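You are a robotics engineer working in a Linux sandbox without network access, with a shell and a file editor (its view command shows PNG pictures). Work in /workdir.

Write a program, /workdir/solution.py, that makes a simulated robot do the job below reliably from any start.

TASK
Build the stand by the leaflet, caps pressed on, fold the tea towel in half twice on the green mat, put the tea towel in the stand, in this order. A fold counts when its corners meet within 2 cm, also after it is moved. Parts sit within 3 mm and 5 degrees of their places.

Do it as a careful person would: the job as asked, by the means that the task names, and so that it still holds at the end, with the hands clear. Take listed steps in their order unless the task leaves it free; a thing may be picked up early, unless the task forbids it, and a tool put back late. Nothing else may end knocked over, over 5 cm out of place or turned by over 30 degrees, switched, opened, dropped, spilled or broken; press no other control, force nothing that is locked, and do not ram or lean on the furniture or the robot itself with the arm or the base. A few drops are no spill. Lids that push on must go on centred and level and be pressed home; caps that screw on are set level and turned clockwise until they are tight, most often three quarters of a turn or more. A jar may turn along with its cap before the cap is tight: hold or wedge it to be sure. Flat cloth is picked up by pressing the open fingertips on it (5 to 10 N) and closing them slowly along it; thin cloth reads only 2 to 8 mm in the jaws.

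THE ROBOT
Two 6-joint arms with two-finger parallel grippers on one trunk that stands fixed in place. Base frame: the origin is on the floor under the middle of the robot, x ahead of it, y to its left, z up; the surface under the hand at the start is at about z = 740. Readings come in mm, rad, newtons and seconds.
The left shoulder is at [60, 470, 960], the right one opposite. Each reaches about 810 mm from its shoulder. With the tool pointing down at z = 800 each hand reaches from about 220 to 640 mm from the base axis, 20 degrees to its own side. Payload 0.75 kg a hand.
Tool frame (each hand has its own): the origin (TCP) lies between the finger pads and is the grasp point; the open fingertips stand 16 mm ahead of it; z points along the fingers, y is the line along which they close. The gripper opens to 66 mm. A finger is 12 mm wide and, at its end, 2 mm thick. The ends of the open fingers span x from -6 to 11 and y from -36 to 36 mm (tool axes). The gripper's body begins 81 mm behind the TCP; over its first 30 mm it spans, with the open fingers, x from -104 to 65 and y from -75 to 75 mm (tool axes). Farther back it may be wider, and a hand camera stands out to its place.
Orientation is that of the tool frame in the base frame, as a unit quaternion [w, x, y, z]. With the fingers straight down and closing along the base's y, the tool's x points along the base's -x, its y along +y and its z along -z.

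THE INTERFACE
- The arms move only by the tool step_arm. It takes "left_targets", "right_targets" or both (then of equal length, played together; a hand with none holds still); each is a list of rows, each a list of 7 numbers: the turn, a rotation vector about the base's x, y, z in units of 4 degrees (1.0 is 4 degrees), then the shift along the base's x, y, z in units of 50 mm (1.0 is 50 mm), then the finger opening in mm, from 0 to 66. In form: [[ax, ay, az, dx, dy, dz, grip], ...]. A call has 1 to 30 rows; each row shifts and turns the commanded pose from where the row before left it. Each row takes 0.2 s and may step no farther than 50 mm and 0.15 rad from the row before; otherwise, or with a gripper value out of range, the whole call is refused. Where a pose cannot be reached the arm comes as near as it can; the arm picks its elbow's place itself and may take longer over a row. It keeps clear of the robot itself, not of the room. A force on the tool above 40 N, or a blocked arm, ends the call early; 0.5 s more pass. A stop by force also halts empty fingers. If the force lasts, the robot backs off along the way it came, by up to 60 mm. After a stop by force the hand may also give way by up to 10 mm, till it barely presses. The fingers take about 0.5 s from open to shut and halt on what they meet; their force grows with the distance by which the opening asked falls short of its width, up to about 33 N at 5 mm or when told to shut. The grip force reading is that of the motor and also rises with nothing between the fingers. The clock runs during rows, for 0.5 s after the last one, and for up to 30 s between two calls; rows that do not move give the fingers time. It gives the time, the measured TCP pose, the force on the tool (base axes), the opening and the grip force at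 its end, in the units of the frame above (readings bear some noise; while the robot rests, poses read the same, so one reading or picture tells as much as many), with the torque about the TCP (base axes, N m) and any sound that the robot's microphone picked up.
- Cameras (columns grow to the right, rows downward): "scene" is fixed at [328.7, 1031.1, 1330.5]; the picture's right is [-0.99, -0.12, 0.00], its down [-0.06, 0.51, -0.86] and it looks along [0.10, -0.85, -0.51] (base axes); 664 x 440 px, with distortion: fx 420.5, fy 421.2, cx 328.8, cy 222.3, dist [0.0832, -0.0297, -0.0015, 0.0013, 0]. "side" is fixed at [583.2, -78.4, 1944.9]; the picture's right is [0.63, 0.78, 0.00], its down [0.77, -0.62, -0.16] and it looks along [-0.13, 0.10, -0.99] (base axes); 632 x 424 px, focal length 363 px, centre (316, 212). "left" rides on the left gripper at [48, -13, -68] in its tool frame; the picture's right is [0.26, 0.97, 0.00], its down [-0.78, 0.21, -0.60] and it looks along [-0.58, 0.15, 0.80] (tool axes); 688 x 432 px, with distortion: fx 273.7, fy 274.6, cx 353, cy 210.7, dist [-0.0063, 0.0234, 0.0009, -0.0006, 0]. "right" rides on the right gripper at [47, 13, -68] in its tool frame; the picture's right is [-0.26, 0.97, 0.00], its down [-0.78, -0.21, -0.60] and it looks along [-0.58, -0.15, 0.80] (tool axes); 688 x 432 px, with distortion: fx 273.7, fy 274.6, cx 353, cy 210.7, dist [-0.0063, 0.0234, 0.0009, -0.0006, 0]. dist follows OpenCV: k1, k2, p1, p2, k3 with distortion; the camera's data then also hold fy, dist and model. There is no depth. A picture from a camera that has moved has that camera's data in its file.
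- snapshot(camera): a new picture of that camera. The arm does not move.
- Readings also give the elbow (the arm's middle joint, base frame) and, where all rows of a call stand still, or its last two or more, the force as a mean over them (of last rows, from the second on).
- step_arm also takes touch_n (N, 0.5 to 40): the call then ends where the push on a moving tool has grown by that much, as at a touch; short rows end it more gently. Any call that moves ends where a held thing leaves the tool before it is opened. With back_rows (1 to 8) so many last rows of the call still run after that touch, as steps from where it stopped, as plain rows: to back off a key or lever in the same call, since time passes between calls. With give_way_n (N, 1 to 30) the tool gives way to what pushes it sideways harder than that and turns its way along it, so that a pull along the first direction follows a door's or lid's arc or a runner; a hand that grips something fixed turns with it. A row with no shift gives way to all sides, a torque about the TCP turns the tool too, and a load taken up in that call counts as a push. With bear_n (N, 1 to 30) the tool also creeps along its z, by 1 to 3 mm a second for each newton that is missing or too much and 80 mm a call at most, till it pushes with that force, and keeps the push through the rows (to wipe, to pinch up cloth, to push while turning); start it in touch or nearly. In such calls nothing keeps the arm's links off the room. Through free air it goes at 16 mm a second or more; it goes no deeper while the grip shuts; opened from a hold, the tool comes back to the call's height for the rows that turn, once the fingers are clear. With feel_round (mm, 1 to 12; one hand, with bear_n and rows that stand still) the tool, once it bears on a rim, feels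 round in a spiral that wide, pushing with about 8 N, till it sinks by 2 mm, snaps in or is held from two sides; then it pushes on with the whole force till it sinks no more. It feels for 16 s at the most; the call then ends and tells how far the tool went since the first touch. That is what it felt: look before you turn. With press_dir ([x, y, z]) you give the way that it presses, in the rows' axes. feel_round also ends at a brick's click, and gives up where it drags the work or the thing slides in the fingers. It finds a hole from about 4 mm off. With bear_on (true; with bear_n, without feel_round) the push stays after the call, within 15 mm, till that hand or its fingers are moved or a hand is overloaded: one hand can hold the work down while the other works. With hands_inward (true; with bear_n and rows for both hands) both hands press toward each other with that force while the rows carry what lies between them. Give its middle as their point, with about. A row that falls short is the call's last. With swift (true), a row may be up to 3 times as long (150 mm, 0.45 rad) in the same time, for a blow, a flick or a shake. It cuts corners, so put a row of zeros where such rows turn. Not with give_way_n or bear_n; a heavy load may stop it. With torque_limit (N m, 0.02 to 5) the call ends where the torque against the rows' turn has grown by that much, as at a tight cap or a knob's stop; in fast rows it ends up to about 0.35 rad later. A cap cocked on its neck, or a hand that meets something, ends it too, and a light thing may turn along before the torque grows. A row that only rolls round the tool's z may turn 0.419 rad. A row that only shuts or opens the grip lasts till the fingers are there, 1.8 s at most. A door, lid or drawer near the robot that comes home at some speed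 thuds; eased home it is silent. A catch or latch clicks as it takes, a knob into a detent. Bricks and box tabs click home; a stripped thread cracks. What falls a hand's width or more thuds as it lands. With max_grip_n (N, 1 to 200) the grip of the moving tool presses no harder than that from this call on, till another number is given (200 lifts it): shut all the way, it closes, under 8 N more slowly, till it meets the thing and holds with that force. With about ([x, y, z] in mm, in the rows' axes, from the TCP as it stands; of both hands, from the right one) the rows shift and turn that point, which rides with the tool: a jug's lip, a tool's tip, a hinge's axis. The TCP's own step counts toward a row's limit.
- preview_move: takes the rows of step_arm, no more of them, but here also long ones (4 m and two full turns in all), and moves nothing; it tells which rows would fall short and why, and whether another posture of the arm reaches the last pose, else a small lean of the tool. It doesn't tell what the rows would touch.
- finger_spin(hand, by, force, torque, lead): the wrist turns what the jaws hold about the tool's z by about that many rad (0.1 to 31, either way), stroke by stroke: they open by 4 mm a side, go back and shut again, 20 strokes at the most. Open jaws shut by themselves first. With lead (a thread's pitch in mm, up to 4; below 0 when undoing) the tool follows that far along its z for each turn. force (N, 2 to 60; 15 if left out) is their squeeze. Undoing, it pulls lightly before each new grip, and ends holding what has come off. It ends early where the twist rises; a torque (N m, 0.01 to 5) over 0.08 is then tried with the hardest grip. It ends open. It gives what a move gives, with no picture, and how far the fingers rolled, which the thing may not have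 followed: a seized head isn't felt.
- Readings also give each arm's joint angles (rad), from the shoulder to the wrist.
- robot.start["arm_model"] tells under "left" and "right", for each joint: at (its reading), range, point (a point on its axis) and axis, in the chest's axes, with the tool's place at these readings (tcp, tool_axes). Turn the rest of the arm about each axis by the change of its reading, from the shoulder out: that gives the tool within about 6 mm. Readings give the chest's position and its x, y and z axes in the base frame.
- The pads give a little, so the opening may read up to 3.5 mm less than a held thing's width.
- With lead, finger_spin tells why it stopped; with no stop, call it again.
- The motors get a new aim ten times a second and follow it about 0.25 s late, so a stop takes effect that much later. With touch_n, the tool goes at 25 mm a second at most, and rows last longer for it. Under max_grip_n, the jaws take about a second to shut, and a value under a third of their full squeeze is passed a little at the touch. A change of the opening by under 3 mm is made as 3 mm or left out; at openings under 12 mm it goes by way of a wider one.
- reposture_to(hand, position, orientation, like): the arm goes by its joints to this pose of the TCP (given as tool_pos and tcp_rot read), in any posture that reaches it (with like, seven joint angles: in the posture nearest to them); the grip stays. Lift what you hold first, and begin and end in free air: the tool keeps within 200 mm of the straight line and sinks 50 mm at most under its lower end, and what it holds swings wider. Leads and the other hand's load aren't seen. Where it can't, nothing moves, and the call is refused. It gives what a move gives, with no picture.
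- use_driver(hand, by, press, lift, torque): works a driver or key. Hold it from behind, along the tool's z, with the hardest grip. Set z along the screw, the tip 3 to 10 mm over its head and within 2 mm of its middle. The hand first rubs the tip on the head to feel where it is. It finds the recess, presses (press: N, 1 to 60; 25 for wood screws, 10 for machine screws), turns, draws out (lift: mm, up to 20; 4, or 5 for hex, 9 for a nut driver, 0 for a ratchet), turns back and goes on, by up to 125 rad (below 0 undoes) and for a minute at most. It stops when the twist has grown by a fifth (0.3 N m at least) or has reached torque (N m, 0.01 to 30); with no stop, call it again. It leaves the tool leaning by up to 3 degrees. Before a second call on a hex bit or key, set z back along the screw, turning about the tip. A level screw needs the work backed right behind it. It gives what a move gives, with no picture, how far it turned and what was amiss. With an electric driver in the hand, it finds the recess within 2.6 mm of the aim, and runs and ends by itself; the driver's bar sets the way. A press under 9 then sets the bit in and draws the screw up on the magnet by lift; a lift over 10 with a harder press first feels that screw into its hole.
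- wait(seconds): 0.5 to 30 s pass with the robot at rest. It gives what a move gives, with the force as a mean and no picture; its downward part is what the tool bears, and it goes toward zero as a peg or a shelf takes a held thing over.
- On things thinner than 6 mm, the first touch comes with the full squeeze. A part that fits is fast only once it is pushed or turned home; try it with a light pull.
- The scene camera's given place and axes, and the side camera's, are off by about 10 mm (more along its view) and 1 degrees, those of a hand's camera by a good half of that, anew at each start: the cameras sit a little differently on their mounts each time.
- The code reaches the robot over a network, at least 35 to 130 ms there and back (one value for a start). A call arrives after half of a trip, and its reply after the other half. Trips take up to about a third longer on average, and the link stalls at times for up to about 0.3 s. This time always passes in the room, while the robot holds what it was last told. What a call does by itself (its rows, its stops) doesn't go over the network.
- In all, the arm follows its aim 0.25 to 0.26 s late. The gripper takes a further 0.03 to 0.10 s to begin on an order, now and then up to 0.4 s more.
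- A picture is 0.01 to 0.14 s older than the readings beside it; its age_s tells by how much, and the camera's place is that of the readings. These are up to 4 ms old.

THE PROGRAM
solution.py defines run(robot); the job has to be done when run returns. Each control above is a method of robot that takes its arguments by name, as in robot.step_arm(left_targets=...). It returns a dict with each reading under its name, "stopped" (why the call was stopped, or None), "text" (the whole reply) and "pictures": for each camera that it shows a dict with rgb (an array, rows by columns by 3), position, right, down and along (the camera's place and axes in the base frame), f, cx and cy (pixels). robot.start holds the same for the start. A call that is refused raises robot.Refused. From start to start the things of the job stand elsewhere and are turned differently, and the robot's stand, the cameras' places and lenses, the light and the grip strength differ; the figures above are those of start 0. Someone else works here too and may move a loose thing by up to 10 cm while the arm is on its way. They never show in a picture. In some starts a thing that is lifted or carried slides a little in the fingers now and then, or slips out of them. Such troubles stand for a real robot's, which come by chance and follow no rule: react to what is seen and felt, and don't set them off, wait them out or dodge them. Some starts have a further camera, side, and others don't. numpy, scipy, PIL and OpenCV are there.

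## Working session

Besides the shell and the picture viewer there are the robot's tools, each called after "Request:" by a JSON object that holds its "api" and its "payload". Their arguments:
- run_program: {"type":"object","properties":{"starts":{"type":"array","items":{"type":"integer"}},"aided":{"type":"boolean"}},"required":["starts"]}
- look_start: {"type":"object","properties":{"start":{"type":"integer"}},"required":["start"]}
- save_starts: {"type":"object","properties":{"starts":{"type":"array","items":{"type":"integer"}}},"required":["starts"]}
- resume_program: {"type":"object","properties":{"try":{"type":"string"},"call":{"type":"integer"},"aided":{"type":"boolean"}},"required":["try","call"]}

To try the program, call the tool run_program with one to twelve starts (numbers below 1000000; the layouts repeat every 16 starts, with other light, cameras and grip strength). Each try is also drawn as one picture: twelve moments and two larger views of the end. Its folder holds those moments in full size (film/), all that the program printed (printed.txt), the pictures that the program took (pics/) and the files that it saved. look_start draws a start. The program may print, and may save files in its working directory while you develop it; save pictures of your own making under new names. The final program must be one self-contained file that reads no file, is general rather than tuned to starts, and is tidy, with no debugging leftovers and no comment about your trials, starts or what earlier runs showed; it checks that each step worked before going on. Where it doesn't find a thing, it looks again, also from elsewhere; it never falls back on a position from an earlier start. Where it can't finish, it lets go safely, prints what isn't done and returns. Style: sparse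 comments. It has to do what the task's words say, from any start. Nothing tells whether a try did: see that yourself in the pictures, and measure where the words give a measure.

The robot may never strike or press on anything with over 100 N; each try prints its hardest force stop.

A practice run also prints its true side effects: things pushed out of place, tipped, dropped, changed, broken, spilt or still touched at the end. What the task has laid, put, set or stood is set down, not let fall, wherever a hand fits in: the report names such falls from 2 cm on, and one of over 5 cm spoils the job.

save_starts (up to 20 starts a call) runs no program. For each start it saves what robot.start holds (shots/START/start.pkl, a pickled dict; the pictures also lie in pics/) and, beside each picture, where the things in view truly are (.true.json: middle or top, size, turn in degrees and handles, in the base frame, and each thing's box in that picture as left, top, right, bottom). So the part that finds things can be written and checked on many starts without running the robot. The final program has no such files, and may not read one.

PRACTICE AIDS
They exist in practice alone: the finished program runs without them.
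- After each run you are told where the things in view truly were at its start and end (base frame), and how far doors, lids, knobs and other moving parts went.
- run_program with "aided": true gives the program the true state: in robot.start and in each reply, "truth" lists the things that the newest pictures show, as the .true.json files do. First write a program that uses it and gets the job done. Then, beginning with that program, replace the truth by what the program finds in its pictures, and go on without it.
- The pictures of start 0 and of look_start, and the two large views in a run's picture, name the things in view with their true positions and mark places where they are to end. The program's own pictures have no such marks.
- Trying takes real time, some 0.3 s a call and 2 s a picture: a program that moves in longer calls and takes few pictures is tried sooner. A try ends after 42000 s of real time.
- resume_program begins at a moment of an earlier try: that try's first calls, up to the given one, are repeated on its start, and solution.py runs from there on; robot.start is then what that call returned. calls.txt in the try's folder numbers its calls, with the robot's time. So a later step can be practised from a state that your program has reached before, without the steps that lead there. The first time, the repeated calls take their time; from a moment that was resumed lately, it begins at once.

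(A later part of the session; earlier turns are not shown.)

```bash
cd /workdir && for s in 0 16 32 48 64 80; do echo == $s; grep -v settle runs/008_start$s/log.txt | cut -c1-260; done; ls runs/008_start0 runs/008_start0/film
```

```text
== 0
wig 5 
 [[ 0.29  0.28  0.28  0.36  0.58  0.77  0.71  0.81  1.05  1.14  1.12  1.23  1.49  1.77  1.77]
 [-3.86 -3.36 -2.86 -3.16 -3.86 -3.56 -4.16 -3.66 -3.06 -2.66 -2.36 -2.86 -3.66 -3.16 -3.16]
 [ 4.57  3.87  3.77  3.57  3.47  3.27  3.47  3.37  2.87  2.77  2.57  2.67  3.67  3.27  3.27]
 [-5.73 -5.93 -5.93 -5.93 -5.93 -5.93 -5.93 -5.73 -5.83 -5.93 -5.73 -5.73 -6.13 -6.13 -6.13]]
wig 4 
 [[ 0.05  0.08  0.39  0.61  0.7   0.71  0.44  1.57  1.47  1.29  1.65  1.76  1.88  1.88  1.98]
 [-3.36 -2.65 -3.24 -3.53 -3.82 -2.91 -2.7  -4.79 -3.58 -3.67 -4.56 -4.55 -4.34 -3.84 -3.83]
 [ 3.37  2.75  2.73  2.72  2.5   2.28  2.06  2.75  2.33  2.41  2.49  2.27  2.16  2.04  1.92]
 [-6.13 -6.13 -6.33 -6.33 -6.23 -6.23 -6.83 -5.93 -6.14 -6.85 -6.85 -6.86 -6.87 -6.89 -6.7 ]]
wig 0 
 [[ 0.14  0.18  0.19  0.25  0.4   0.4   0.56  0.63  0.78  1.11  1.19  1.51  1.68  1.78  1.83]
 [-3.33 -4.16 -4.19 -5.62 -5.24 -3.97 -4.59 -4.3  -5.12 -3.93 -4.94 -3.04 -2.64 -1.94 -2.04]
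 [ 1.42  0.63 -0.47 -1.07 -1.16 -2.76 -2.56 -3.16 -2.36 -1.06 -1.96 -0.96 -0.86 -1.26 -1.97]
 [-7.   -7.   -7.   -6.8  -5.9  -6.1  -6.1  -6.1  -5.8  -6.   -6.8  -5.5  -5.6  -5.6  -5.6 ]]
PEEK 51 start [[327.0, 261.0, 741.0], [262.0, -134.0, 733.0], [532.0, -190.0, 741.0], [599.0, 205.0, 741.0]] 742.0 1.0
down [(array([578.51, 186.41, 757.55]), array([-4.5,  2. ,  7.8])), (array([ 520.48, -162.29,  758.66]), array([-3.6, -2.4,  8.8]))]
grip [(2.2, array([-5.2,  5.1,  7.7])), (0.0, array([-4.3, -5.9,  9.4]))]
PEEK 58 pinched [[334.0, 265.0, 741.0], [271.0, -132.0, 740.0], [541.0, -175.0, 741.0], [594.0, 175.0, 742.0]] 757.0 1.0
grip [(2.2, array([-7. ,  4.4,  1.3])), (0.0, array([-6. , -3.4,  1.4]))]
PEEK 60 lifted [[363.0, 272.0, 741.0], [270.0, -119.0, 740.0], [537.0, -186.0, 741.0], [611.0, 167.0, 771.0]] 785.0 1.0
   shot 61 left lifted t 65.9 [595.6  167.24 786.66]
   shot 62 right lifted t 65.9 [ 544.32 -155.09  787.27]
PEEK 64 mid [[364.0, 273.0, 741.0], [282.0, -118.0, 741.0], [554.0, -135.0, 741.0], [495.0, 190.0, 848.0]] 863.0 0.75
PEEK 66 over [[364.0, 273.0, 741.0], [284.0, -118.0, 741.0], [541.0, -91.0, 741.0], [376.0, 213.0, 754.0]] 768.0 0.6
   shot 67 left over t 72.8 [356.31 215.27 764.88]
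   shot 68 right over t 72.8 [ 280.09 -101.47  760.59]
   shot 71 left after t 78.1 [355.1  219.35 890.26]
   shot 72 right after t 78.1 [ 277.83 -101.79  890.82]
PEEK 75 end [[364.0, 273.0, 741.0], [284.0, -117.0, 741.0], [541.0, -91.0, 741.0], [365.0, 244.0, 747.0]] 766.0 0.6
GAPS 29.63 258.31
== 16
PEEK 4 start [[327.0, 261.0, 741.0], [262.0, -134.0, 733.0], [532.0, -190.0, 741.0], [599.0, 205.0, 741.0]] 742.0 1.0
down [(array([587.04, 190.78, 757.14]), array([-3.6,  2.7,  5.1])), (array([ 524.  , -175.34,  757.88]), array([-5.5, -3. , 10.5]))]
grip [(0.0, array([-6.1,  4.4,  7.5])), (0.0, array([-4.5, -4.8,  8.6]))]
PEEK 13 pinched [[330.0, 262.0, 741.0], [266.0, -134.0, 736.0], [537.0, -185.0, 741.0], [600.0, 205.0, 741.0]] 743.0 1.0
grip [(0.0, array([-8.6,  5.8,  1.4])), (0.0, array([-5.5, -4.1,  0.9]))]
PEEK 15 lifted [[330.0, 262.0, 741.0], [266.0, -134.0, 736.0], [536.0, -187.0, 741.0], [599.0, 206.0, 741.0]] 743.0 1.0
   shot 16 left lifted t 18.0 [605.82 180.04 787.2 ]
   shot 17 right lifted t 18.0 [ 548.44 -170.73  787.5 ]
PEEK 19 mid [[330.0, 262.0, 741.0], [266.0, -134.0, 736.0], [536.0, -187.0, 741.0], [599.0, 206.0, 741.0]] 743.0 1.0
   STOP None ["right hand out of reach, approached as far as the arm can: row 13 (row 13: the arm would meet the robot's body; short by 5.0 mm and 0.017 rad)"]
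Traceback (most recent call last):
  File "solution.py", line 575, in run
    rig.move_together({a: arc(a, (0.6, 0.7, 0.85, 1)) for a in rig.arms}, speed=80); peek(rig, 'over', ('scene',))
    ~~~~~~~~~~~~~~~~~^^^^^^^^^^^^^^^^^^^^^^^^^^^^^^^^^^^^^^^^^^^^^^^^^^^^^^^^^^^^^^
  File "solution.py", line 323, in move_together
    raise Trouble(f'a move was stopped: {stopped}')
<run_path>.Trouble: a move was stopped: out of reach

== 32
PEEK 4 start [[327.0, 261.0, 741.0], [262.0, -134.0, 733.0], [532.0, -190.0, 741.0], [599.0, 205.0, 741.0]] 742.0 1.0
down [(array([585.58, 200.89, 757.41]), array([-9.6,  2.8,  7.2])), (array([ 523.58, -179.79,  758.82]), array([-5.6, -3.3,  9.8]))]
grip [(0.0, array([ 8.9, -3.4,  0. ])), (0.0, array([5.8, 2.1, 1.6]))]
PEEK 14 pinched [[329.0, 256.0, 741.0], [275.0, -142.0, 741.0], [544.0, -188.0, 741.0], [581.0, 209.0, 740.0]] 742.0 1.0
grip [(0.0, array([-9.7,  4.1,  1. ])), (0.0, array([-4.8, -2.3,  1.2]))]
PEEK 16 lifted [[329.0, 256.0, 741.0], [274.0, -142.0, 741.0], [541.0, -190.0, 741.0], [594.0, 204.0, 741.0]] 742.0 1.0
   shot 17 left lifted t 20.5 [596.48 199.35 787.46]
   shot 18 right lifted t 20.5 [ 533.87 -183.89  787.73]
PEEK 20 mid [[329.0, 256.0, 741.0], [274.0, -142.0, 741.0], [541.0, -190.0, 741.0], [594.0, 204.0, 741.0]] 742.0 1.0
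PEEK 22 over [[329.0, 256.0, 741.0], [274.0, -142.0, 741.0], [541.0, -190.0, 741.0], [594.0, 204.0, 741.0]] 742.0 1.0
   shot 23 left over t 27.5 [347.74 245.62 765.92]
   shot 24 right over t 27.5 [ 299.57 -130.98  763.81]
   shot 27 left after t 32.7 [346.63 245.42 892.47]
   shot 28 right after t 32.7 [ 299.07 -131.28  893.86]
PEEK 31 end [[329.0, 256.0, 741.0], [274.0, -142.0, 741.0], [541.0, -190.0, 741.0], [594.0, 204.0, 741.0]] 742.0 1.0
GAPS 270.05 271.28
== 48
PEEK 4 start [[327.0, 261.0, 741.0], [263.0, -134.0, 733.0], [533.0, -190.0, 741.0], [599.0, 206.0, 741.0]] 742.0 1.0
down [(array([580.75, 203.51, 757.14]), array([-7.5,  3.8,  7.6])), (array([ 518.38, -177.2 ,  759.08]), array([-4.6, -4.1,  9.8]))]
grip [(0.0, array([ 8.7, -2.2,  0.7])), (1.2, array([5.3, 2.5, 1.5]))]
PEEK 12 pinched [[325.0, 257.0, 741.0], [271.0, -140.0, 739.0], [540.0, -188.0, 741.0], [582.0, 209.0, 740.0]] 744.0 1.0
grip [(0.0, array([-9. ,  4.2,  0.9])), (0.0, array([-4.7, -1.8,  0.6]))]
PEEK 14 lifted [[325.0, 257.0, 741.0], [271.0, -140.0, 739.0], [539.0, -189.0, 741.0], [591.0, 206.0, 741.0]] 742.0 1.0
   shot 15 left lifted t 17.0 [595.39 201.77 786.55]
   shot 16 right lifted t 17.0 [ 531.04 -184.61  787.33]
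PEEK 18 mid [[325.0, 257.0, 741.0], [271.0, -140.0, 739.0], [539.0, -189.0, 741.0], [591.0, 206.0, 741.0]] 742.0 1.0
PEEK 20 over [[325.0, 257.0, 741.0], [271.0, -140.0, 739.0], [539.0, -189.0, 741.0], [591.0, 206.0, 741.0]] 742.0 1.0
   shot 21 left over t 23.8 [346.9  246.1  765.09]
   shot 22 right over t 23.8 [ 299.66 -131.19  764.92]
   shot 25 left after t 28.4 [346.72 246.48 893.84]
   shot 26 right after t 28.4 [ 297.88 -130.99  894.34]
PEEK 29 end [[325.0, 257.0, 741.0], [271.0, -140.0, 739.0], [539.0, -189.0, 741.0], [591.0, 206.0, 741.0]] 742.0 1.0
GAPS 270.84 272.45
== 64
PEEK 4 start [[327.0, 261.0, 741.0], [263.0, -134.0, 733.0], [533.0, -190.0, 741.0], [599.0, 206.0, 741.0]] 742.0 1.0
down [(array([577.06, 194.56, 757.84]), array([-4.8,  3.8,  9.4])), (array([ 518.35, -169.76,  758.65]), array([-4.6, -3.2,  9.2]))]
grip [(2.7, array([ 6.4, -3.6,  0.3])), (0.0, array([-2.4, -2.9,  8.7]))]
PEEK 13 pinched [[339.0, 260.0, 741.0], [274.0, -136.0, 741.0], [520.0, -162.0, 741.0], [589.0, 187.0, 741.0]] 753.0 1.0
grip [(2.4, array([-6.5,  2.7,  2.3])), (0.0, array([-4.5, -2.3,  1.8]))]
PEEK 15 lifted [[362.0, 273.0, 741.0], [278.0, -120.0, 741.0], [544.0, -183.0, 741.0], [601.0, 185.0, 758.0]] 780.0 1.0
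   shot 16 left lifted t 18.2 [590.49 190.   786.77]
   shot 17 right lifted t 18.2 [ 535.62 -170.38  788.23]
PEEK 19 mid [[362.0, 273.0, 741.0], [287.0, -118.0, 741.0], [557.0, -133.0, 741.0], [491.0, 205.0, 832.0]] 855.0 0.78
PEEK 21 over [[358.0, 266.0, 741.0], [288.0, -119.0, 741.0], [548.0, -98.0, 741.0], [380.0, 222.0, 743.0]] 765.0 0.64
   shot 22 left over t 24.9 [372.09 231.17 765.64]
   shot 23 right over t 24.9 [ 295.93 -123.3   763.02]
   shot 26 left after t 29.6 [369.61 231.79 892.87]
   shot 27 right after t 29.6 [ 296.14 -121.77  893.71]
PEEK 30 end [[356.0, 269.0, 741.0], [288.0, -119.0, 741.0], [548.0, -98.0, 741.0], [384.0, 222.0, 744.0]] 764.0 0.64
GAPS 54.79 260.85
== 80
PEEK 4 start [[327.0, 261.0, 741.0], [262.0, -134.0, 733.0], [532.0, -190.0, 741.0], [599.0, 205.0, 741.0]] 742.0 1.0
down [(array([582.69, 197.51, 757.76]), array([-4.4,  2.9,  7.4])), (array([ 521.73, -175.46,  758.45]), array([-3.2, -3. ,  8.8]))]
grip [(0.0, array([ 7.1, -2.7,  0.3])), (0.0, array([-2.3, -2.8,  8.7]))]
PEEK 11 pinched [[336.0, 257.0, 741.0], [271.0, -138.0, 740.0], [523.0, -174.0, 740.0], [598.0, 202.0, 741.0]] 753.0 1.0
grip [(0.0, array([-7.3,  4. ,  0.4])), (0.0, array([-3.6, -1.8,  1.7]))]
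PEEK 13 lifted [[336.0, 257.0, 741.0], [271.0, -138.0, 740.0], [536.0, -188.0, 741.0], [602.0, 200.0, 741.0]] 745.0 1.0
   shot 14 left lifted t 15.5 [600.43 194.58 786.34]
   shot 15 right lifted t 15.5 [ 538.29 -179.33  787.42]
PEEK 17 mid [[336.0, 257.0, 741.0], [271.0, -138.0, 740.0], [536.0, -188.0, 741.0], [602.0, 200.0, 741.0]] 745.0 1.0
PEEK 19 over [[336.0, 257.0, 741.0], [271.0, -138.0, 740.0], [536.0, -188.0, 741.0], [602.0, 200.0, 741.0]] 745.0 1.0
   shot 20 left over t 22.6 [345.54 243.88 764.4 ]
   shot 21 right over t 22.6 [ 287.04 -126.76  762.46]
   shot 24 left after t 27.2 [343.5  244.12 893.11]
   shot 25 right after t 27.2 [ 283.33 -125.36  893.23]
PEEK 28 end [[336.0, 257.0, 741.0], [271.0, -138.0, 740.0], [536.0, -188.0, 741.0], [602.0, 200.0, 741.0]] 745.0 1.0
GAPS 272.04 269.68
runs/008_start0:
calls.txt
film
film.png
log.pkl
log.txt
pics
printed.txt
solution.py

runs/008_start0/film:
00_0s.png
01_12s.png
02_18s.png
03_30s.png
04_42s.png
05_53s.png
06_53s.png
07_64s.png
08_66s.png
09_73s.png
10_78s.png
11_82s.png
```

```bash
cd /workdir && cat > dev/e8.py <<'EOF'
def run(robot):
    import os
    V = int(os.getcwd().split('start')[-1]) // 16
    try:
        rig = Rig(robot); load_cal(rig, '006_start0')
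        for arm in rig.arms: rig.resync(arm, rest_pose(arm))
        w, bear, nrows = [(40, 7, 8), (56, 7, 10), (40, 4, 8), (30, 7, 8)][V]
        # arm, corner, closing turn, pitch, inset u, inset v (of the outer finger)
        for name, ci, th, pitch, iu, iv in [('left', 3, 0, 15, 18, 10), ('right', 2, 0, 15, 18, 10), ('left', 0, 0, 0, 18, 10), ('right', 1, -45, 0, 14, 14),
                                            ('left', 3, 0, 35, 18, 90), ('right', 2, 0, 35, 18, 90), ('left', 0, -90, 0, 10, 90), ('right', 1, -90, 0, 10, 90)]:
            arm = getattr(rig, name)
            c = peek(rig, 'start', ('scene',))
            nl, nr, fr, fl = c
            u = unit(at_height(fl - nl + fr - nr, 0)); v = np.cross(UP, u)
            su = 1 if ci < 2 else -1; sv = -arm.side
            hd = bearing(u) + arm.side * rad(th) * (-su)
            if arm.margin(tool_pose(at_height(c[ci], 757), hd, rad(pitch))) < 0.05: hd = bearing(u) - arm.side * rad(abs(th))
            y = toward(hd + np.pi / 2); y = y * np.sign(y @ (su * u + sv * v))
            g = c[ci] + su * iu * u + sv * iv * v + y * w / 2
            def tip(p, z):
                T = tool_pose(at_height(p, z), hd, rad(pitch)); return shifted(T, -TIP * T[:3, 2])
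            arm.grip = w
            try:
                rig.move(arm, tip(g, 860), tip(g, 748))
            except Trouble as e:
                say(e); continue
            rig.settle(arm, within=2)
            r = rig.take(robot.step_arm(**{name + '_targets': [[0] * 6 + [w]] * 5 + [[0] * 6 + [float(x)] for x in np.linspace(w, 0, nrows + 1)[1:]] + [[0] * 7] * 2}, bear_n=bear))
            if ci == 3 and pitch == 15: say(r['text'])
            arm.grip = 0
            say('TRY', name, ci, th, pitch, 'open', arm.opening, 'F', arm.force, 'pose', (arm.pose - arm.goal)[:3, 3], 't', rig.clock)
            rig.shoot(arm, 'pinched')
            rig.take(robot.step_arm(**{name + '_targets': [[0, 0, 0, 0, 0, 0.25, 0]] * 3}))
            say('    lifted', arm.opening, (arm.pose - arm.goal)[:3, 3])
            c2 = peek(rig, 'lifted', ('scene',)); say('    moved', (c2 - c).tolist())
            rig.resync(arm, tip(g, 775))
            rig.move(arm, tip(g, 742), speed=60)
            rig.send({arm: [arm.aim] * 5}, grips={arm: w})
            rig.move(arm, tip(g, 860), rest_pose(arm))
    except Exception:
        say(traceback.format_exc())
EOF
python3 dev/build.py dev/devtools.py dev/e8.py
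```

```text
(no output)
```

Request:
{"api": "run_program", "payload": {"starts": [0,16,32,48], "aided": true}}

```text
start 0: the program ran to its end; ended at 206 s after 102 calls; force stops 0; side effects: none; picture: runs/009_start0/film.png
truly, at the start (base frame, mm): stand middle [499.0, -344.0, 779.0], turned -98.0 degrees; long slat middle [328.0, 432.0, 754.0], turned -87.0 degrees; long slat middle [371.0, 435.0, 754.0], turned -87.0 degrees; long slat middle [414.0, 437.0, 754.0], turned -87.0 degrees; long slat middle [457.0, 440.0, 754.0], turned -87.0 degrees; short slat middle [497.0, 482.0, 754.0], turned -87.0 degrees; short slat middle [540.0, 484.0, 754.0], turned -87.0 degrees; short slat middle [583.0, 486.0, 754.0], turned -87.0 degrees; short slat middle [628.0, 520.0, 754.0], turned 86.0 degrees; price board middle [499.0, -344.0, 778.0], turned -98.0 degrees; dowel cap middle [514.0, 295.0, 758.0], turned -160.0 degrees; dowel cap middle [628.0, 310.0, 758.0], turned -46.0 degrees; tea towel middle [433.0, 32.0, 741.0], its own corners [[327.0, 261.0, 741.0], [262.0, -134.0, 733.0], [532.0, -190.0, 741.0], [599.0, 205.0, 741.0]], 100% lying open; green mat top [485.0, 30.0, 740.0], turned -90.0 degrees; stand top [499.0, -344.0, 752.0], turned -98.0 degrees
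truly, at the end (base frame, mm): stand middle [499.0, -344.0, 779.0], turned -98.0 degrees; long slat middle [328.0, 432.0, 754.0], turned -87.0 degrees; long slat middle [371.0, 435.0, 754.0], turned -87.0 degrees; long slat middle [414.0, 437.0, 754.0], turned -87.0 degrees; long slat middle [457.0, 440.0, 754.0], turned -87.0 degrees; short slat middle [497.0, 482.0, 754.0], turned -87.0 degrees; short slat middle [540.0, 484.0, 754.0], turned -87.0 degrees; short slat middle [583.0, 486.0, 754.0], turned -87.0 degrees; short slat middle [628.0, 520.0, 754.0], turned 86.0 degrees; price board middle [499.0, -344.0, 778.0], turned -98.0 degrees; dowel cap middle [514.0, 295.0, 758.0], turned -160.0 degrees; dowel cap middle [628.0, 310.0, 758.0], turned -46.0 degrees; tea towel middle [443.0, 50.0, 742.0], its own corners [[328.0, 266.0, 741.0], [288.0, -124.0, 742.0], [561.0, -146.0, 741.0], [593.0, 213.0, 741.0]], 99% lying open; green mat top [485.0, 30.0, 740.0], turned -90.0 degrees; slat board middle [478.0, 441.0, 744.0], turned -87.0 degrees

start 16: the program ran to its end; ended at 140 s after 72 calls; force stops 0; side effects: none; picture: runs/009_start16/film.png
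truly, at the start (base frame, mm): stand middle [499.0, -344.0, 779.0], turned -98.0 degrees; long slat middle [328.0, 432.0, 754.0], turned -87.0 degrees; long slat middle [371.0, 435.0, 754.0], turned -87.0 degrees; long slat middle [414.0, 437.0, 754.0], turned -87.0 degrees; long slat middle [457.0, 440.0, 754.0], turned -87.0 degrees; short slat middle [497.0, 482.0, 754.0], turned -87.0 degrees; short slat middle [540.0, 484.0, 754.0], turned -87.0 degrees; short slat middle [583.0, 486.0, 754.0], turned -87.0 degrees; short slat middle [628.0, 520.0, 754.0], turned 86.0 degrees; price board middle [499.0, -344.0, 778.0], turned -98.0 degrees; dowel cap middle [514.0, 295.0, 758.0], turned -160.0 degrees; dowel cap middle [628.0, 310.0, 758.0], turned -46.0 degrees; tea towel middle [433.0, 32.0, 741.0], its own corners [[327.0, 261.0, 741.0], [262.0, -134.0, 733.0], [532.0, -190.0, 741.0], [599.0, 205.0, 741.0]], 100% lying open; green mat top [485.0, 30.0, 740.0], turned -90.0 degrees; stand top [499.0, -344.0, 752.0], turned -98.0 degrees
truly, at the end (base frame, mm): stand middle [499.0, -344.0, 779.0], turned -98.0 degrees; long slat middle [328.0, 432.0, 754.0], turned -87.0 degrees; long slat middle [371.0, 435.0, 754.0], turned -87.0 degrees; long slat middle [414.0, 437.0, 754.0], turned -87.0 degrees; long slat middle [457.0, 440.0, 754.0], turned -87.0 degrees; short slat middle [497.0, 482.0, 754.0], turned -87.0 degrees; short slat middle [540.0, 484.0, 754.0], turned -87.0 degrees; short slat middle [583.0, 486.0, 754.0], turned -87.0 degrees; short slat middle [628.0, 520.0, 754.0], turned 86.0 degrees; price board middle [499.0, -344.0, 778.0], turned -98.0 degrees; dowel cap middle [514.0, 295.0, 758.0], turned -160.0 degrees; dowel cap middle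 [628.0, 310.0, 758.0], turned -46.0 degrees; tea towel middle [453.0, 41.0, 742.0], its own corners [[378.0, 271.0, 741.0], [272.0, -103.0, 743.0], [537.0, -172.0, 741.0], [631.0, 173.0, 741.0]], 98% lying open; green mat top [485.0, 30.0, 740.0], turned -90.0 degrees; stand top [499.0, -344.0, 752.0], turned -98.0 degrees; stand leaflet middle [787.0, 54.0, 873.0], turned -96.0 degrees

start 32: the program ran to its end; ended at 208 s after 101 calls; force stops 0; side effects: none; picture: runs/009_start32/film.png
truly, at the start (base frame, mm): stand middle [499.0, -344.0, 779.0], turned -98.0 degrees; long slat middle [328.0, 432.0, 754.0], turned -87.0 degrees; long slat middle [371.0, 435.0, 754.0], turned -87.0 degrees; long slat middle [414.0, 437.0, 754.0], turned -87.0 degrees; long slat middle [457.0, 440.0, 754.0], turned -87.0 degrees; short slat middle [497.0, 482.0, 754.0], turned -87.0 degrees; short slat middle [540.0, 484.0, 754.0], turned -87.0 degrees; short slat middle [583.0, 486.0, 754.0], turned -87.0 degrees; short slat middle [628.0, 520.0, 754.0], turned 86.0 degrees; price board middle [499.0, -344.0, 778.0], turned -98.0 degrees; dowel cap middle [514.0, 295.0, 758.0], turned -160.0 degrees; dowel cap middle [628.0, 310.0, 758.0], turned -46.0 degrees; tea towel middle [433.0, 32.0, 741.0], its own corners [[327.0, 261.0, 741.0], [262.0, -134.0, 733.0], [532.0, -190.0, 741.0], [599.0, 205.0, 741.0]], 100% lying open; green mat top [485.0, 30.0, 740.0], turned -90.0 degrees; stand top [499.0, -344.0, 752.0], turned -98.0 degrees
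truly, at the end (base frame, mm): stand middle [499.0, -344.0, 779.0], turned -98.0 degrees; long slat middle [328.0, 432.0, 754.0], turned -87.0 degrees; long slat middle [371.0, 435.0, 754.0], turned -87.0 degrees; long slat middle [414.0, 437.0, 754.0], turned -87.0 degrees; long slat middle [457.0, 440.0, 754.0], turned -87.0 degrees; short slat middle [497.0, 482.0, 754.0], turned -87.0 degrees; short slat middle [540.0, 484.0, 754.0], turned -87.0 degrees; short slat middle [583.0, 486.0, 754.0], turned -87.0 degrees; short slat middle [628.0, 520.0, 754.0], turned 86.0 degrees; price board middle [499.0, -344.0, 778.0], turned -98.0 degrees; dowel cap middle [514.0, 295.0, 758.0], turned -160.0 degrees; dowel cap middle [628.0, 310.0, 758.0], turned -46.0 degrees; tea towel middle [452.0, 32.0, 741.0], its own corners [[353.0, 260.0, 741.0], [280.0, -132.0, 741.0], [552.0, -179.0, 741.0], [616.0, 193.0, 741.0]], 100% lying open; green mat top [485.0, 30.0, 740.0], turned -90.0 degrees; stand top [499.0, -344.0, 752.0], turned -98.0 degrees; slat board middle [478.0, 441.0, 744.0], turned -87.0 degrees

start 48: the program ran to its end; ended at 172 s after 95 calls; force stops 0; side effects: none; picture: runs/009_start48/film.png
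truly, at the start (base frame, mm): stand middle [499.0, -343.0, 779.0], turned -97.0 degrees; long slat middle [328.0, 433.0, 754.0], turned -87.0 degrees; long slat middle [371.0, 435.0, 754.0], turned -87.0 degrees; long slat middle [414.0, 437.0, 754.0], turned -87.0 degrees; long slat middle [456.0, 440.0, 754.0], turned -87.0 degrees; short slat middle [497.0, 482.0, 754.0], turned -87.0 degrees; short slat middle [540.0, 484.0, 754.0], turned -87.0 degrees; short slat middle [582.0, 487.0, 754.0], turned -87.0 degrees; short slat middle [628.0, 520.0, 754.0], turned 86.0 degrees; price board middle [499.0, -343.0, 778.0], turned -97.0 degrees; dowel cap middle [514.0, 296.0, 758.0], turned -160.0 degrees; dowel cap middle [627.0, 310.0, 758.0], turned -46.0 degrees; tea towel middle [433.0, 32.0, 741.0], its own corners [[327.0, 261.0, 741.0], [263.0, -134.0, 733.0], [533.0, -190.0, 741.0], [599.0, 206.0, 741.0]], 100% lying open; green mat top [485.0, 30.0, 740.0], turned -90.0 degrees; stand top [499.0, -343.0, 752.0], turned -97.0 degrees
truly, at the end (base frame, mm): stand middle [499.0, -343.0, 779.0], turned -97.0 degrees; long slat middle [328.0, 433.0, 754.0], turned -87.0 degrees; long slat middle [371.0, 435.0, 754.0], turned -87.0 degrees; long slat middle [414.0, 437.0, 754.0], turned -87.0 degrees; long slat middle [456.0, 440.0, 754.0], turned -87.0 degrees; short slat middle [497.0, 482.0, 754.0], turned -87.0 degrees; short slat middle [540.0, 484.0, 754.0], turned -87.0 degrees; short slat middle [582.0, 487.0, 754.0], turned -87.0 degrees; short slat middle [628.0, 520.0, 754.0], turned 86.0 degrees; price board middle [499.0, -343.0, 778.0], turned -97.0 degrees; dowel cap middle [514.0, 296.0, 758.0], turned -160.0 degrees; dowel cap middle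 [627.0, 310.0, 758.0], turned -46.0 degrees; tea towel middle [454.0, 40.0, 742.0], its own corners [[365.0, 270.0, 741.0], [281.0, -118.0, 742.0], [551.0, -175.0, 741.0], [624.0, 176.0, 741.0]], 99% lying open; green mat top [485.0, 30.0, 740.0], turned -90.0 degrees; stand top [499.0, -343.0, 752.0], turned -97.0 degrees; slat board middle [478.0, 441.0, 744.0], turned -87.0 degrees
```

```bash
cd /workdir && for s in 0 16 32 48; do echo == $s; grep -E "TRY|lifted [0-9]|moved|Trouble|cannot|STOP|Error" runs/009_start$s/log.txt | cut -c1-200; done; grep -B14 -m1 TRY runs/009_start0/log.txt | cut -c1-300
```

```text
== 0
TRY left 3 0 15 open 7.9 F [-3.8  1.6  9.2] pose [17.54 -5.67 -5.51] t 16.2
    lifted 2.2 [12.4  -2.92  7.19]
    moved [[29.0, 12.0, 0.0], [22.0, 13.0, 8.0], [26.0, 24.0, 0.0], [-22.0, -1.0, 0.0]]
TRY right 2 0 15 open 2.2 F [-2.1 -0.3  8.1] pose [ 7.1   7.22 -4.9 ] t 44.2
    lifted 2.2 [-0.87  0.6   1.23]
    moved [[-4.0, -6.0, 0.0], [6.0, -9.0, 0.0], [1.0, 14.0, 0.0], [29.0, -11.0, 0.0]]
TRY left 0 0 0 open 8.6 F [-2.3  0.9 10.2] pose [ 7.05 -1.76 -6.24] t 69.7
    lifted 8.6 [ 2.26  1.58 18.87]
    moved [[-6.0, -24.0, 26.0], [-7.0, 11.0, 0.0], [-5.0, -2.0, 0.0], [-17.0, 18.0, 0.0]]
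TRY right 1 -45 0 open 2.2 F [ 0.3 -0.1  7.4] pose [ 2.76  5.95 -5.76] t 96.1
    lifted 2.2 [-1.41 -0.12 15.89]
    moved [[-2.0, 13.0, 0.0], [22.0, 18.0, 3.0], [-14.0, -6.0, 0.0], [2.0, -9.0, 0.0]]
TRY left 3 0 35 open 2.2 F [-2.8  1.3 10.4] pose [ 8.71 -5.98 -2.47] t 127.5
    lifted 2.2 [ 3.13 -1.25  8.82]
    moved [[25.0, 11.0, 0.0], [4.0, 4.0, 1.0], [11.0, 8.0, 0.0], [14.0, -33.0, 0.0]]
TRY right 2 0 35 open 4.0 F [0.1 3.1 5.9] pose [22.35  3.63 -2.15] t 151.8
    lifted 0.0 [20.85 -4.11  6.46]
    moved [[-1.0, 0.0, 0.0], [15.0, -6.0, 0.0], [14.0, 9.0, 0.0], [0.0, 0.0, 0.0]]
TRY left 0 -90 0 open 0.0 F [-1.   1.3  8.7] pose [-0.57 -1.91 -6.35] t 173.6
    lifted 0.0 [-5.27  3.44 17.79]
    moved [[-2.0, -4.0, 0.0], [0.0, 0.0, 0.0], [0.0, 0.0, 0.0], [0.0, 0.0, 0.0]]
TRY right 1 -90 0 open 0.0 F [-2.9 -3.4  9.5] pose [ 1.21 11.09 -5.6 ] t 194.6
    lifted 0.0 [-3.08  3.74  7.98]
    moved [[0.0, -1.0, 0.0], [1.0, 3.0, 0.0], [0.0, 0.0, 0.0], [0.0, 0.0, 0.0]]
== 16
TRY left 3 0 15 open 3.2 F [-5.3  2.7  8.5] pose [21.04 -4.94 -5.67] t 20.8
    lifted 2.9 [14.26 -1.51  3.2 ]
    moved [[21.0, 11.0, 0.0], [14.0, 11.0, 8.0], [17.0, 15.0, 0.0], [1.0, -25.0, 0.0]]
TRY right 2 0 15 open 2.5 F [1.3 1.6 8.9] pose [ 9.68  7.16 -5.01] t 43.6
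    lifted 2.5 [1.42 0.33 8.32]
    moved [[-2.0, -3.0, 0.0], [15.0, -7.0, 0.0], [8.0, 29.0, 2.0], [2.0, 14.0, 0.0]]
TRY left 0 0 0 open 2.5 F [-1.7  1.8  8.9] pose [ 8.49 -5.06 -6.2 ] t 68.7
    lifted 2.5 [ 3.33  0.16 19.28]
    moved [[-8.0, -31.0, 10.0], [-14.0, 26.0, 0.0], [-16.0, -5.0, 0.0], [12.0, 16.0, 0.0]]
TRY right 1 -45 0 open 2.7 F [-0.3 -0.4  8.7] pose [ 3.54 10.85 -5.45] t 94.4
    lifted 2.7 [-0.02  4.39 16.29]
    moved [[1.0, 7.0, 0.0], [23.0, 18.0, 0.0], [-6.0, -2.0, 0.0], [0.0, -1.0, 0.0]]
TRY left 3 0 35 open 0.0 F [-5.1  5.2  9.8] pose [ 32.32 -12.58  -2.36] t 117.9
    lifted 0.0 [28.42 -7.93  7.98]
    moved [[27.0, 3.0, 0.0], [0.0, 5.0, 1.0], [1.0, -6.0, 0.0], [24.0, -19.0, 0.0]]
TRY right 2 0 35 open 55.5 F [-4.5 -6.5  1.8] pose [ 8.88 -2.07  4.89] t 137.9
    lifted 0.0 [ 7.24 -4.65 21.81]
    moved [[0.0, 0.0, 0.0], [0.0, 0.0, 0.0], [0.0, 0.0, 0.0], [0.0, 0.0, 0.0]]
    raise Trouble(f'the {arm.name} arm cannot reach {pose[:3, 3].round()}')
<run_path>.Trouble: the right arm cannot reach [547. -51. 755.]
== 32
TRY left 3 0 15 open 2.2 F [-2.8  2.5  5.6] pose [ 5.74 -0.57 -5.76] t 19.8
    lifted 2.2 [-1.87  4.21  6.87]
    moved [[20.0, 11.0, 0.0], [21.0, 13.0, 8.0], [25.0, 25.0, 0.0], [-17.0, -1.0, 0.0]]
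TRY right 2 0 15 open 2.5 F [-3.2 -2.7  7.1] pose [12.39  1.49 -4.7 ] t 45.5
    lifted 2.5 [ 6.03 -3.04  8.32]
    moved [[3.0, -8.0, 0.0], [17.0, -13.0, 0.0], [7.0, 17.0, 11.0], [31.0, -5.0, 0.0]]
TRY left 0 0 0 open 0.0 F [-0.1  1.3  6.3] pose [ 2.14 -1.21 -6.23] t 68.2
    lifted 0.0 [-3.44  3.01 20.59]
    moved [[-2.0, 2.0, 0.0], [-4.0, 5.0, 0.0], [0.0, -1.0, 0.0], [-1.0, 3.0, 0.0]]
TRY right 1 -45 0 open 0.0 F [-1.4 -2.6  6.3] pose [ 2.14  4.37 -5.82] t 90.8
    lifted 0.0 [-1.54 -0.61 16.22]
    moved [[0.0, 0.0, 0.0], [5.0, 5.0, 0.0], [0.0, 0.0, 0.0], [0.0, 0.0, 0.0]]
TRY left 3 0 35 open 0.0 F [-4.5  2.   6.5] pose [23.53 -5.03 -2.79] t 119.6
    lifted 0.0 [20.63 -2.29 12.53]
    moved [[17.0, 2.0, 0.0], [1.0, 5.0, 0.0], [0.0, -2.0, 0.0], [11.0, -11.0, 0.0]]
TRY right 2 0 35 open 2.5 F [-2.3 -1.4  6.6] pose [ 6.67  7.01 -2.33] t 146.2
    lifted 2.5 [ 2.23  2.57 10.98]
    moved [[3.0, -4.0, 0.0], [16.0, -5.0, 0.0], [20.0, 19.0, 0.0], [5.0, -5.0, 0.0]]
TRY left 0 -90 0 open 0.0 F [-0.7  0.7  6. ] pose [-1.55 -0.41 -6.4 ] t 167.2
    lifted 0.0 [-5.77  3.07 17.38]
    moved [[0.0, -2.0, 0.0], [-1.0, 1.0, 0.0], [0.0, 0.0, 0.0], [0.0, 0.0, 0.0]]
TRY right 1 -90 0 open 0.0 F [1.1 0.  7.3] pose [ 4.92  4.71 -5.83] t 195.7
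    lifted 0.0 [ 1.04 -1.24 14.05]
    moved [[-2.0, -2.0, 0.0], [1.0, 0.0, 0.0], [0.0, 0.0, 0.0], [0.0, 0.0, 0.0]]
== 48
TRY left 3 0 15 open 0.0 F [-5.3  2.7  8.5] pose [19.81 -6.03 -5.58] t 15.2
    lifted 0.0 [12.06 -1.34  2.2 ]
    moved [[10.0, 3.0, 0.0], [0.0, 3.0, 2.0], [0.0, 0.0, 0.0], [4.0, -4.0, 0.0]]
TRY right 2 0 15 open 0.0 F [-5.3 -2.9  9.3] pose [15.76  5.48 -4.62] t 39.4
    lifted 0.0 [11.21  0.84  9.49]
    moved [[-2.0, -2.0, 0.0], [5.0, -4.0, 1.0], [3.0, 0.0, 0.0], [0.0, 1.0, 0.0]]
TRY left 0 0 0 open 0.0 F [-0.3  0.9  9.5] pose [-2.05 -2.   -6.39] t 58.1
    lifted 0.0 [-8.22  2.82 18.39]
    moved [[-2.0, 1.0, 0.0], [-2.0, 6.0, -1.0], [-4.0, 3.0, 0.0], [0.0, 3.0, 0.0]]
TRY right 1 -45 0 open 0.0 F [-1.8 -0.7  8.9] pose [ 4.6   4.62 -5.48] t 79.3
    lifted 0.0 [ 1.23 -0.46 16.85]
    moved [[0.0, 0.0, 0.0], [4.0, 3.0, 3.0], [0.0, 0.0, 0.0], [0.0, 0.0, 0.0]]
TRY left 3 0 35 open 2.1 F [-2.6  2.8  9.1] pose [15.72 -5.68 -2.64] t 100.5
    lifted 2.1 [11.37 -0.85  7.86]
    moved [[38.0, 9.0, 0.0], [20.0, 8.0, 7.0], [23.0, 14.0, 0.0], [23.0, -34.0, 0.0]]
TRY right 2 0 35 open 19.1 F [-6.7 -5.9  4. ] pose [11.21  5.95 -1.73] t 119.3
    lifted 0.0 [10.4   2.14 13.59]
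    moved [[0.0, 0.0, 0.0], [4.0, -2.0, 0.0], [5.0, 4.0, 0.0], [0.0, 0.0, 0.0]]
TRY left 0 -90 0 open 3.2 F [-1.6  1.8  4.4] pose [-1.28 -1.56 -6.48] t 137.8
    lifted 0.0 [-3.9  1.1 22.4]
    moved [[-4.0, -2.0, 0.0], [0.0, 0.0, 0.0], [0.0, 0.0, 0.0], [0.0, 0.0, 0.0]]
TRY right 1 -90 0 open 0.0 F [-1.9 -3.1  8.6] pose [ 2.28  8.26 -5.88] t 160.6
    lifted 0.0 [-1.32  1.23  9.62]
    moved [[0.0, -1.0, 0.0], [2.0, -1.0, 0.0], [1.0, 0.0, 0.0], [0.0, 0.0, 0.0]]
left_joint angles: [0.546, 0.963, 0.0, 1.065, -0.15, 0.846, 0.435]
left_elbow: [300.2, 323.9, 1081.9]
right_tool_pos: [319.4, -467.8, 1001.0]
right_tcp_rot: [-0.006, 0.006, 1.0, 0.006]
right_contact_force: [2.2, 0.0, 0.1]
right_mean force: [3.07, 0.56, 1.01]
right_moment: [-0.02, 0.07, -0.04]
right_grip_width: 65.9
right_grasp_force: 0.1
right_joint angles: [-0.002, -0.298, 0.0, 2.082, 0.014, 1.37, 0.009]
right_elbow: [29.0, -469.9, 1264.1]
left joints allow a turn about the tool's z of: [3.491, -2.618]
chest position: [-0.1, 0.1, 960.1]
chest axes: [[1.0, 0.0, 0.0002], [0.0, 1.0, 0.0], [-0.0002, 0.0, 1.0]]
TRY left 3 0 15 open 7.9 F [-3.8  1.6  9.2] pose [17.54 -5.67 -5.51] t 16.2
```

```bash
cd /workdir/dev && python3 -c "
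from lib import *
S=shots('009_start16','pinched')[:4]+shots('009_start0','pinched')[6:8]
grid([s.rgb for s in S],cols=2)
"
```

```text
(no output)
```

View /workdir/view/a.png

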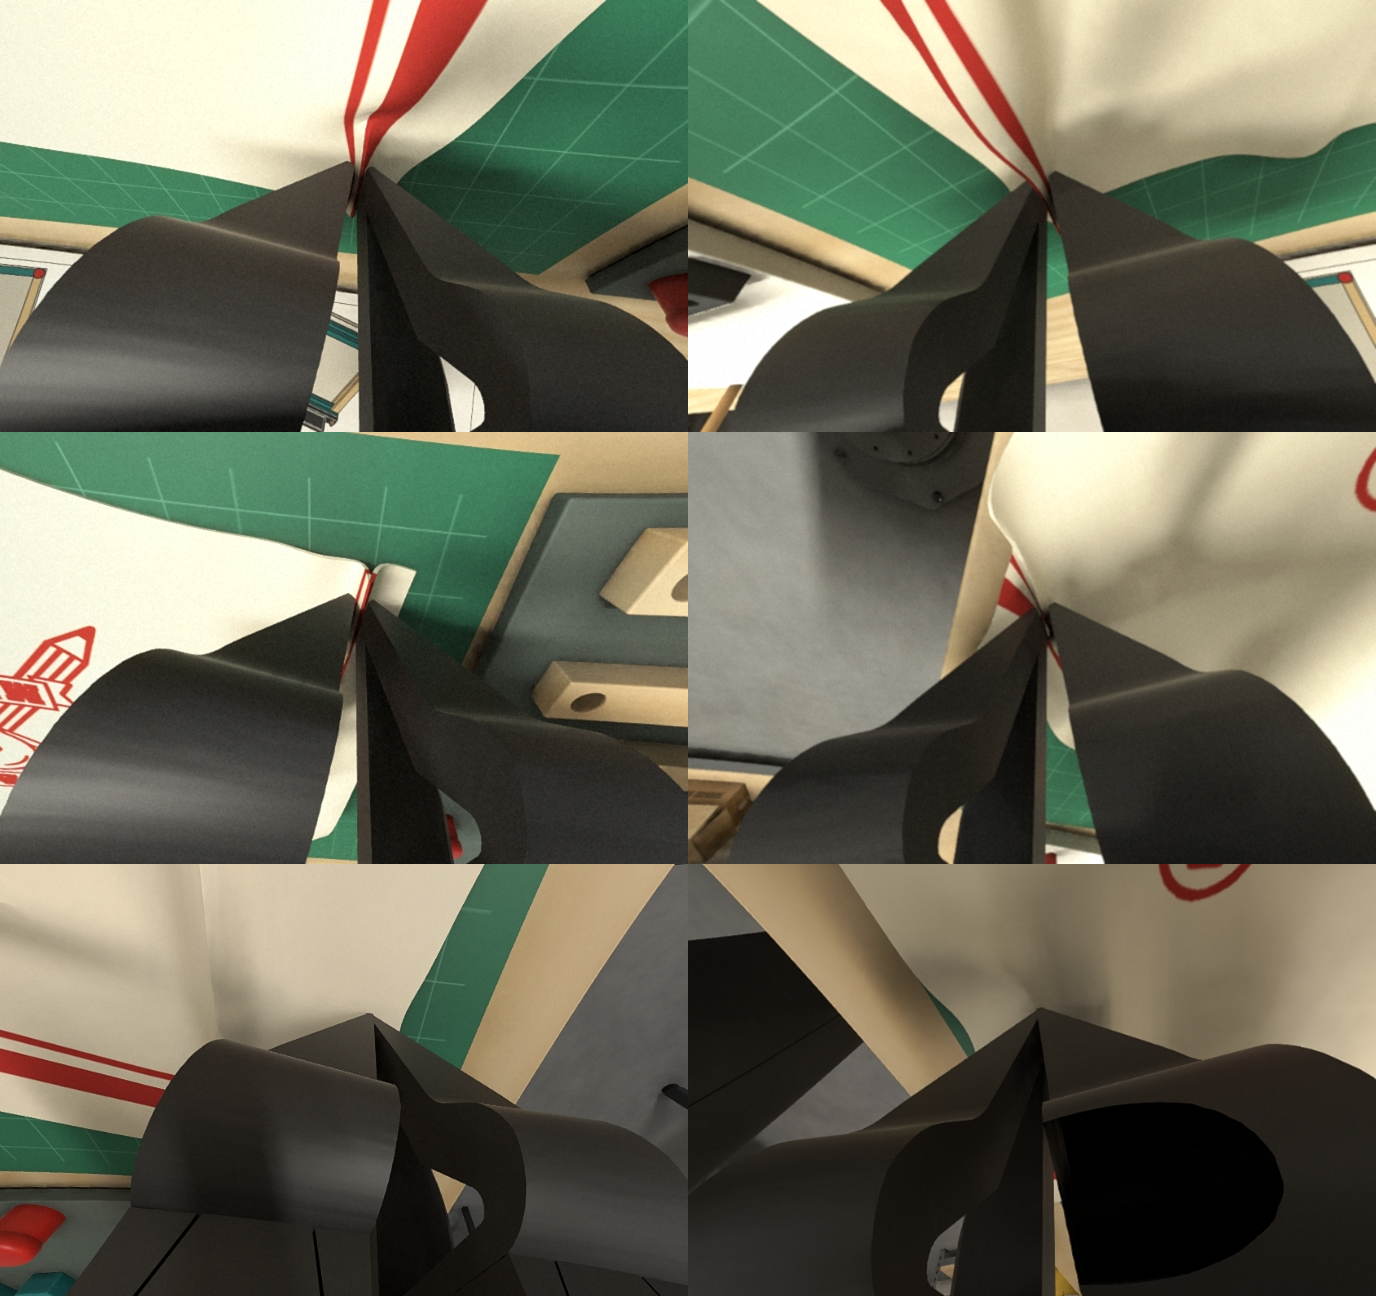

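```bash
cd /workdir
python3 - <<'EOF'
import re
p='/workdir/src/b_arm.py'; s=open(p).read()
s=s.replace("""            reply = self.take(self.robot.step_arm(**rows, **options))
""","""            reply = self.take(self.robot.step_arm(**rows, **options))
            keep('step', self.calls, [(a.name, a.aim.copy(), a.read.copy(), a.force, np.array(reply[a.name + '_moment']), reply.get(a.name + '_mean force'), a.slack.copy()) for a in aims])  #dev
""")
open(p,'w').write(s)
EOF
cat > dev/e9.py <<'EOF'
def run(robot):
    try:
        rig = Rig(robot); load_cal(rig, '006_start0')
        for arm in rig.arms: rig.resync(arm, rest_pose(arm))
        arm = rig.right; arm.grip = 0
        for p, hd, pitch, roll in [((400, -100), 0, 0, 0), ((520, -120), 20, 30, 0), ((380, -60), 45, 0, 30), ((450, -60), 45, -15, -30), ((350, -150), 45, 35, 0)]:
            def tip(z):
                T = tool_pose(at_height(p, z), rad(hd), rad(pitch), rad(roll)); return shifted(T, -TIP * T[:3, 2])
            try:
                rig.move(arm, tip(860), tip(750)); rig.settle(arm, within=2)
            except Trouble as e:
                say(e); continue
            for z in (745, 740, 735, 730, 725, 720, 725, 730, 735, 740, 745, 750):
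                rig.move(arm, tip(z), speed=30)
                rig.send({arm: [arm.aim] * 3})
                say(z, (arm.pose - tip(741))[:3, 3], deg(turn_of(arm.pose @ inverse(arm.goal))), arm.force, deg(arm.aim - arm.read))
            rig.move(arm, tip(860))
    except Exception:
        say(traceback.format_exc())
EOF
python3 dev/build.py dev/devtools.py dev/e9.py
```

```text
(no output)
```

Request:
{"api": "run_program", "payload": {"starts": [0]}}

```text
start 0: the program ran to its end; ended at 96 s after 86 calls; force stops 0; side effects: none; picture: runs/010_start0/film.png
truly, at the start (base frame, mm): stand middle [499.0, -344.0, 779.0], turned -98.0 degrees; long slat middle [328.0, 432.0, 754.0], turned -87.0 degrees; long slat middle [371.0, 435.0, 754.0], turned -87.0 degrees; long slat middle [414.0, 437.0, 754.0], turned -87.0 degrees; long slat middle [457.0, 440.0, 754.0], turned -87.0 degrees; short slat middle [497.0, 482.0, 754.0], turned -87.0 degrees; short slat middle [540.0, 484.0, 754.0], turned -87.0 degrees; short slat middle [583.0, 486.0, 754.0], turned -87.0 degrees; short slat middle [628.0, 520.0, 754.0], turned 86.0 degrees; price board middle [499.0, -344.0, 778.0], turned -98.0 degrees; dowel cap middle [514.0, 295.0, 758.0], turned -160.0 degrees; dowel cap middle [628.0, 310.0, 758.0], turned -46.0 degrees; tea towel middle [433.0, 32.0, 741.0], its own corners [[327.0, 261.0, 741.0], [262.0, -134.0, 733.0], [532.0, -190.0, 741.0], [599.0, 205.0, 741.0]], 100% lying open; green mat top [485.0, 30.0, 740.0], turned -90.0 degrees; stand top [499.0, -344.0, 752.0], turned -98.0 degrees
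truly, at the end (base frame, mm): stand middle [499.0, -344.0, 779.0], turned -98.0 degrees; long slat middle [328.0, 432.0, 754.0], turned -87.0 degrees; long slat middle [371.0, 435.0, 754.0], turned -87.0 degrees; long slat middle [414.0, 437.0, 754.0], turned -87.0 degrees; long slat middle [457.0, 440.0, 754.0], turned -87.0 degrees; short slat middle [497.0, 482.0, 754.0], turned -87.0 degrees; short slat middle [540.0, 484.0, 754.0], turned -87.0 degrees; short slat middle [583.0, 486.0, 754.0], turned -87.0 degrees; short slat middle [628.0, 520.0, 754.0], turned 86.0 degrees; price board middle [499.0, -344.0, 778.0], turned -98.0 degrees; dowel cap middle [514.0, 295.0, 758.0], turned -160.0 degrees; dowel cap middle [628.0, 310.0, 758.0], turned -46.0 degrees; tea towel middle [435.0, 32.0, 741.0], its own corners [[327.0, 260.0, 741.0], [266.0, -135.0, 735.0], [535.0, -188.0, 741.0], [599.0, 206.0, 741.0]], 100% lying open; green mat top [485.0, 30.0, 740.0], turned -90.0 degrees; slat board middle [478.0, 441.0, 744.0], turned -87.0 degrees; stand leaflet middle [787.0, 54.0, 873.0], turned -96.0 degrees
```

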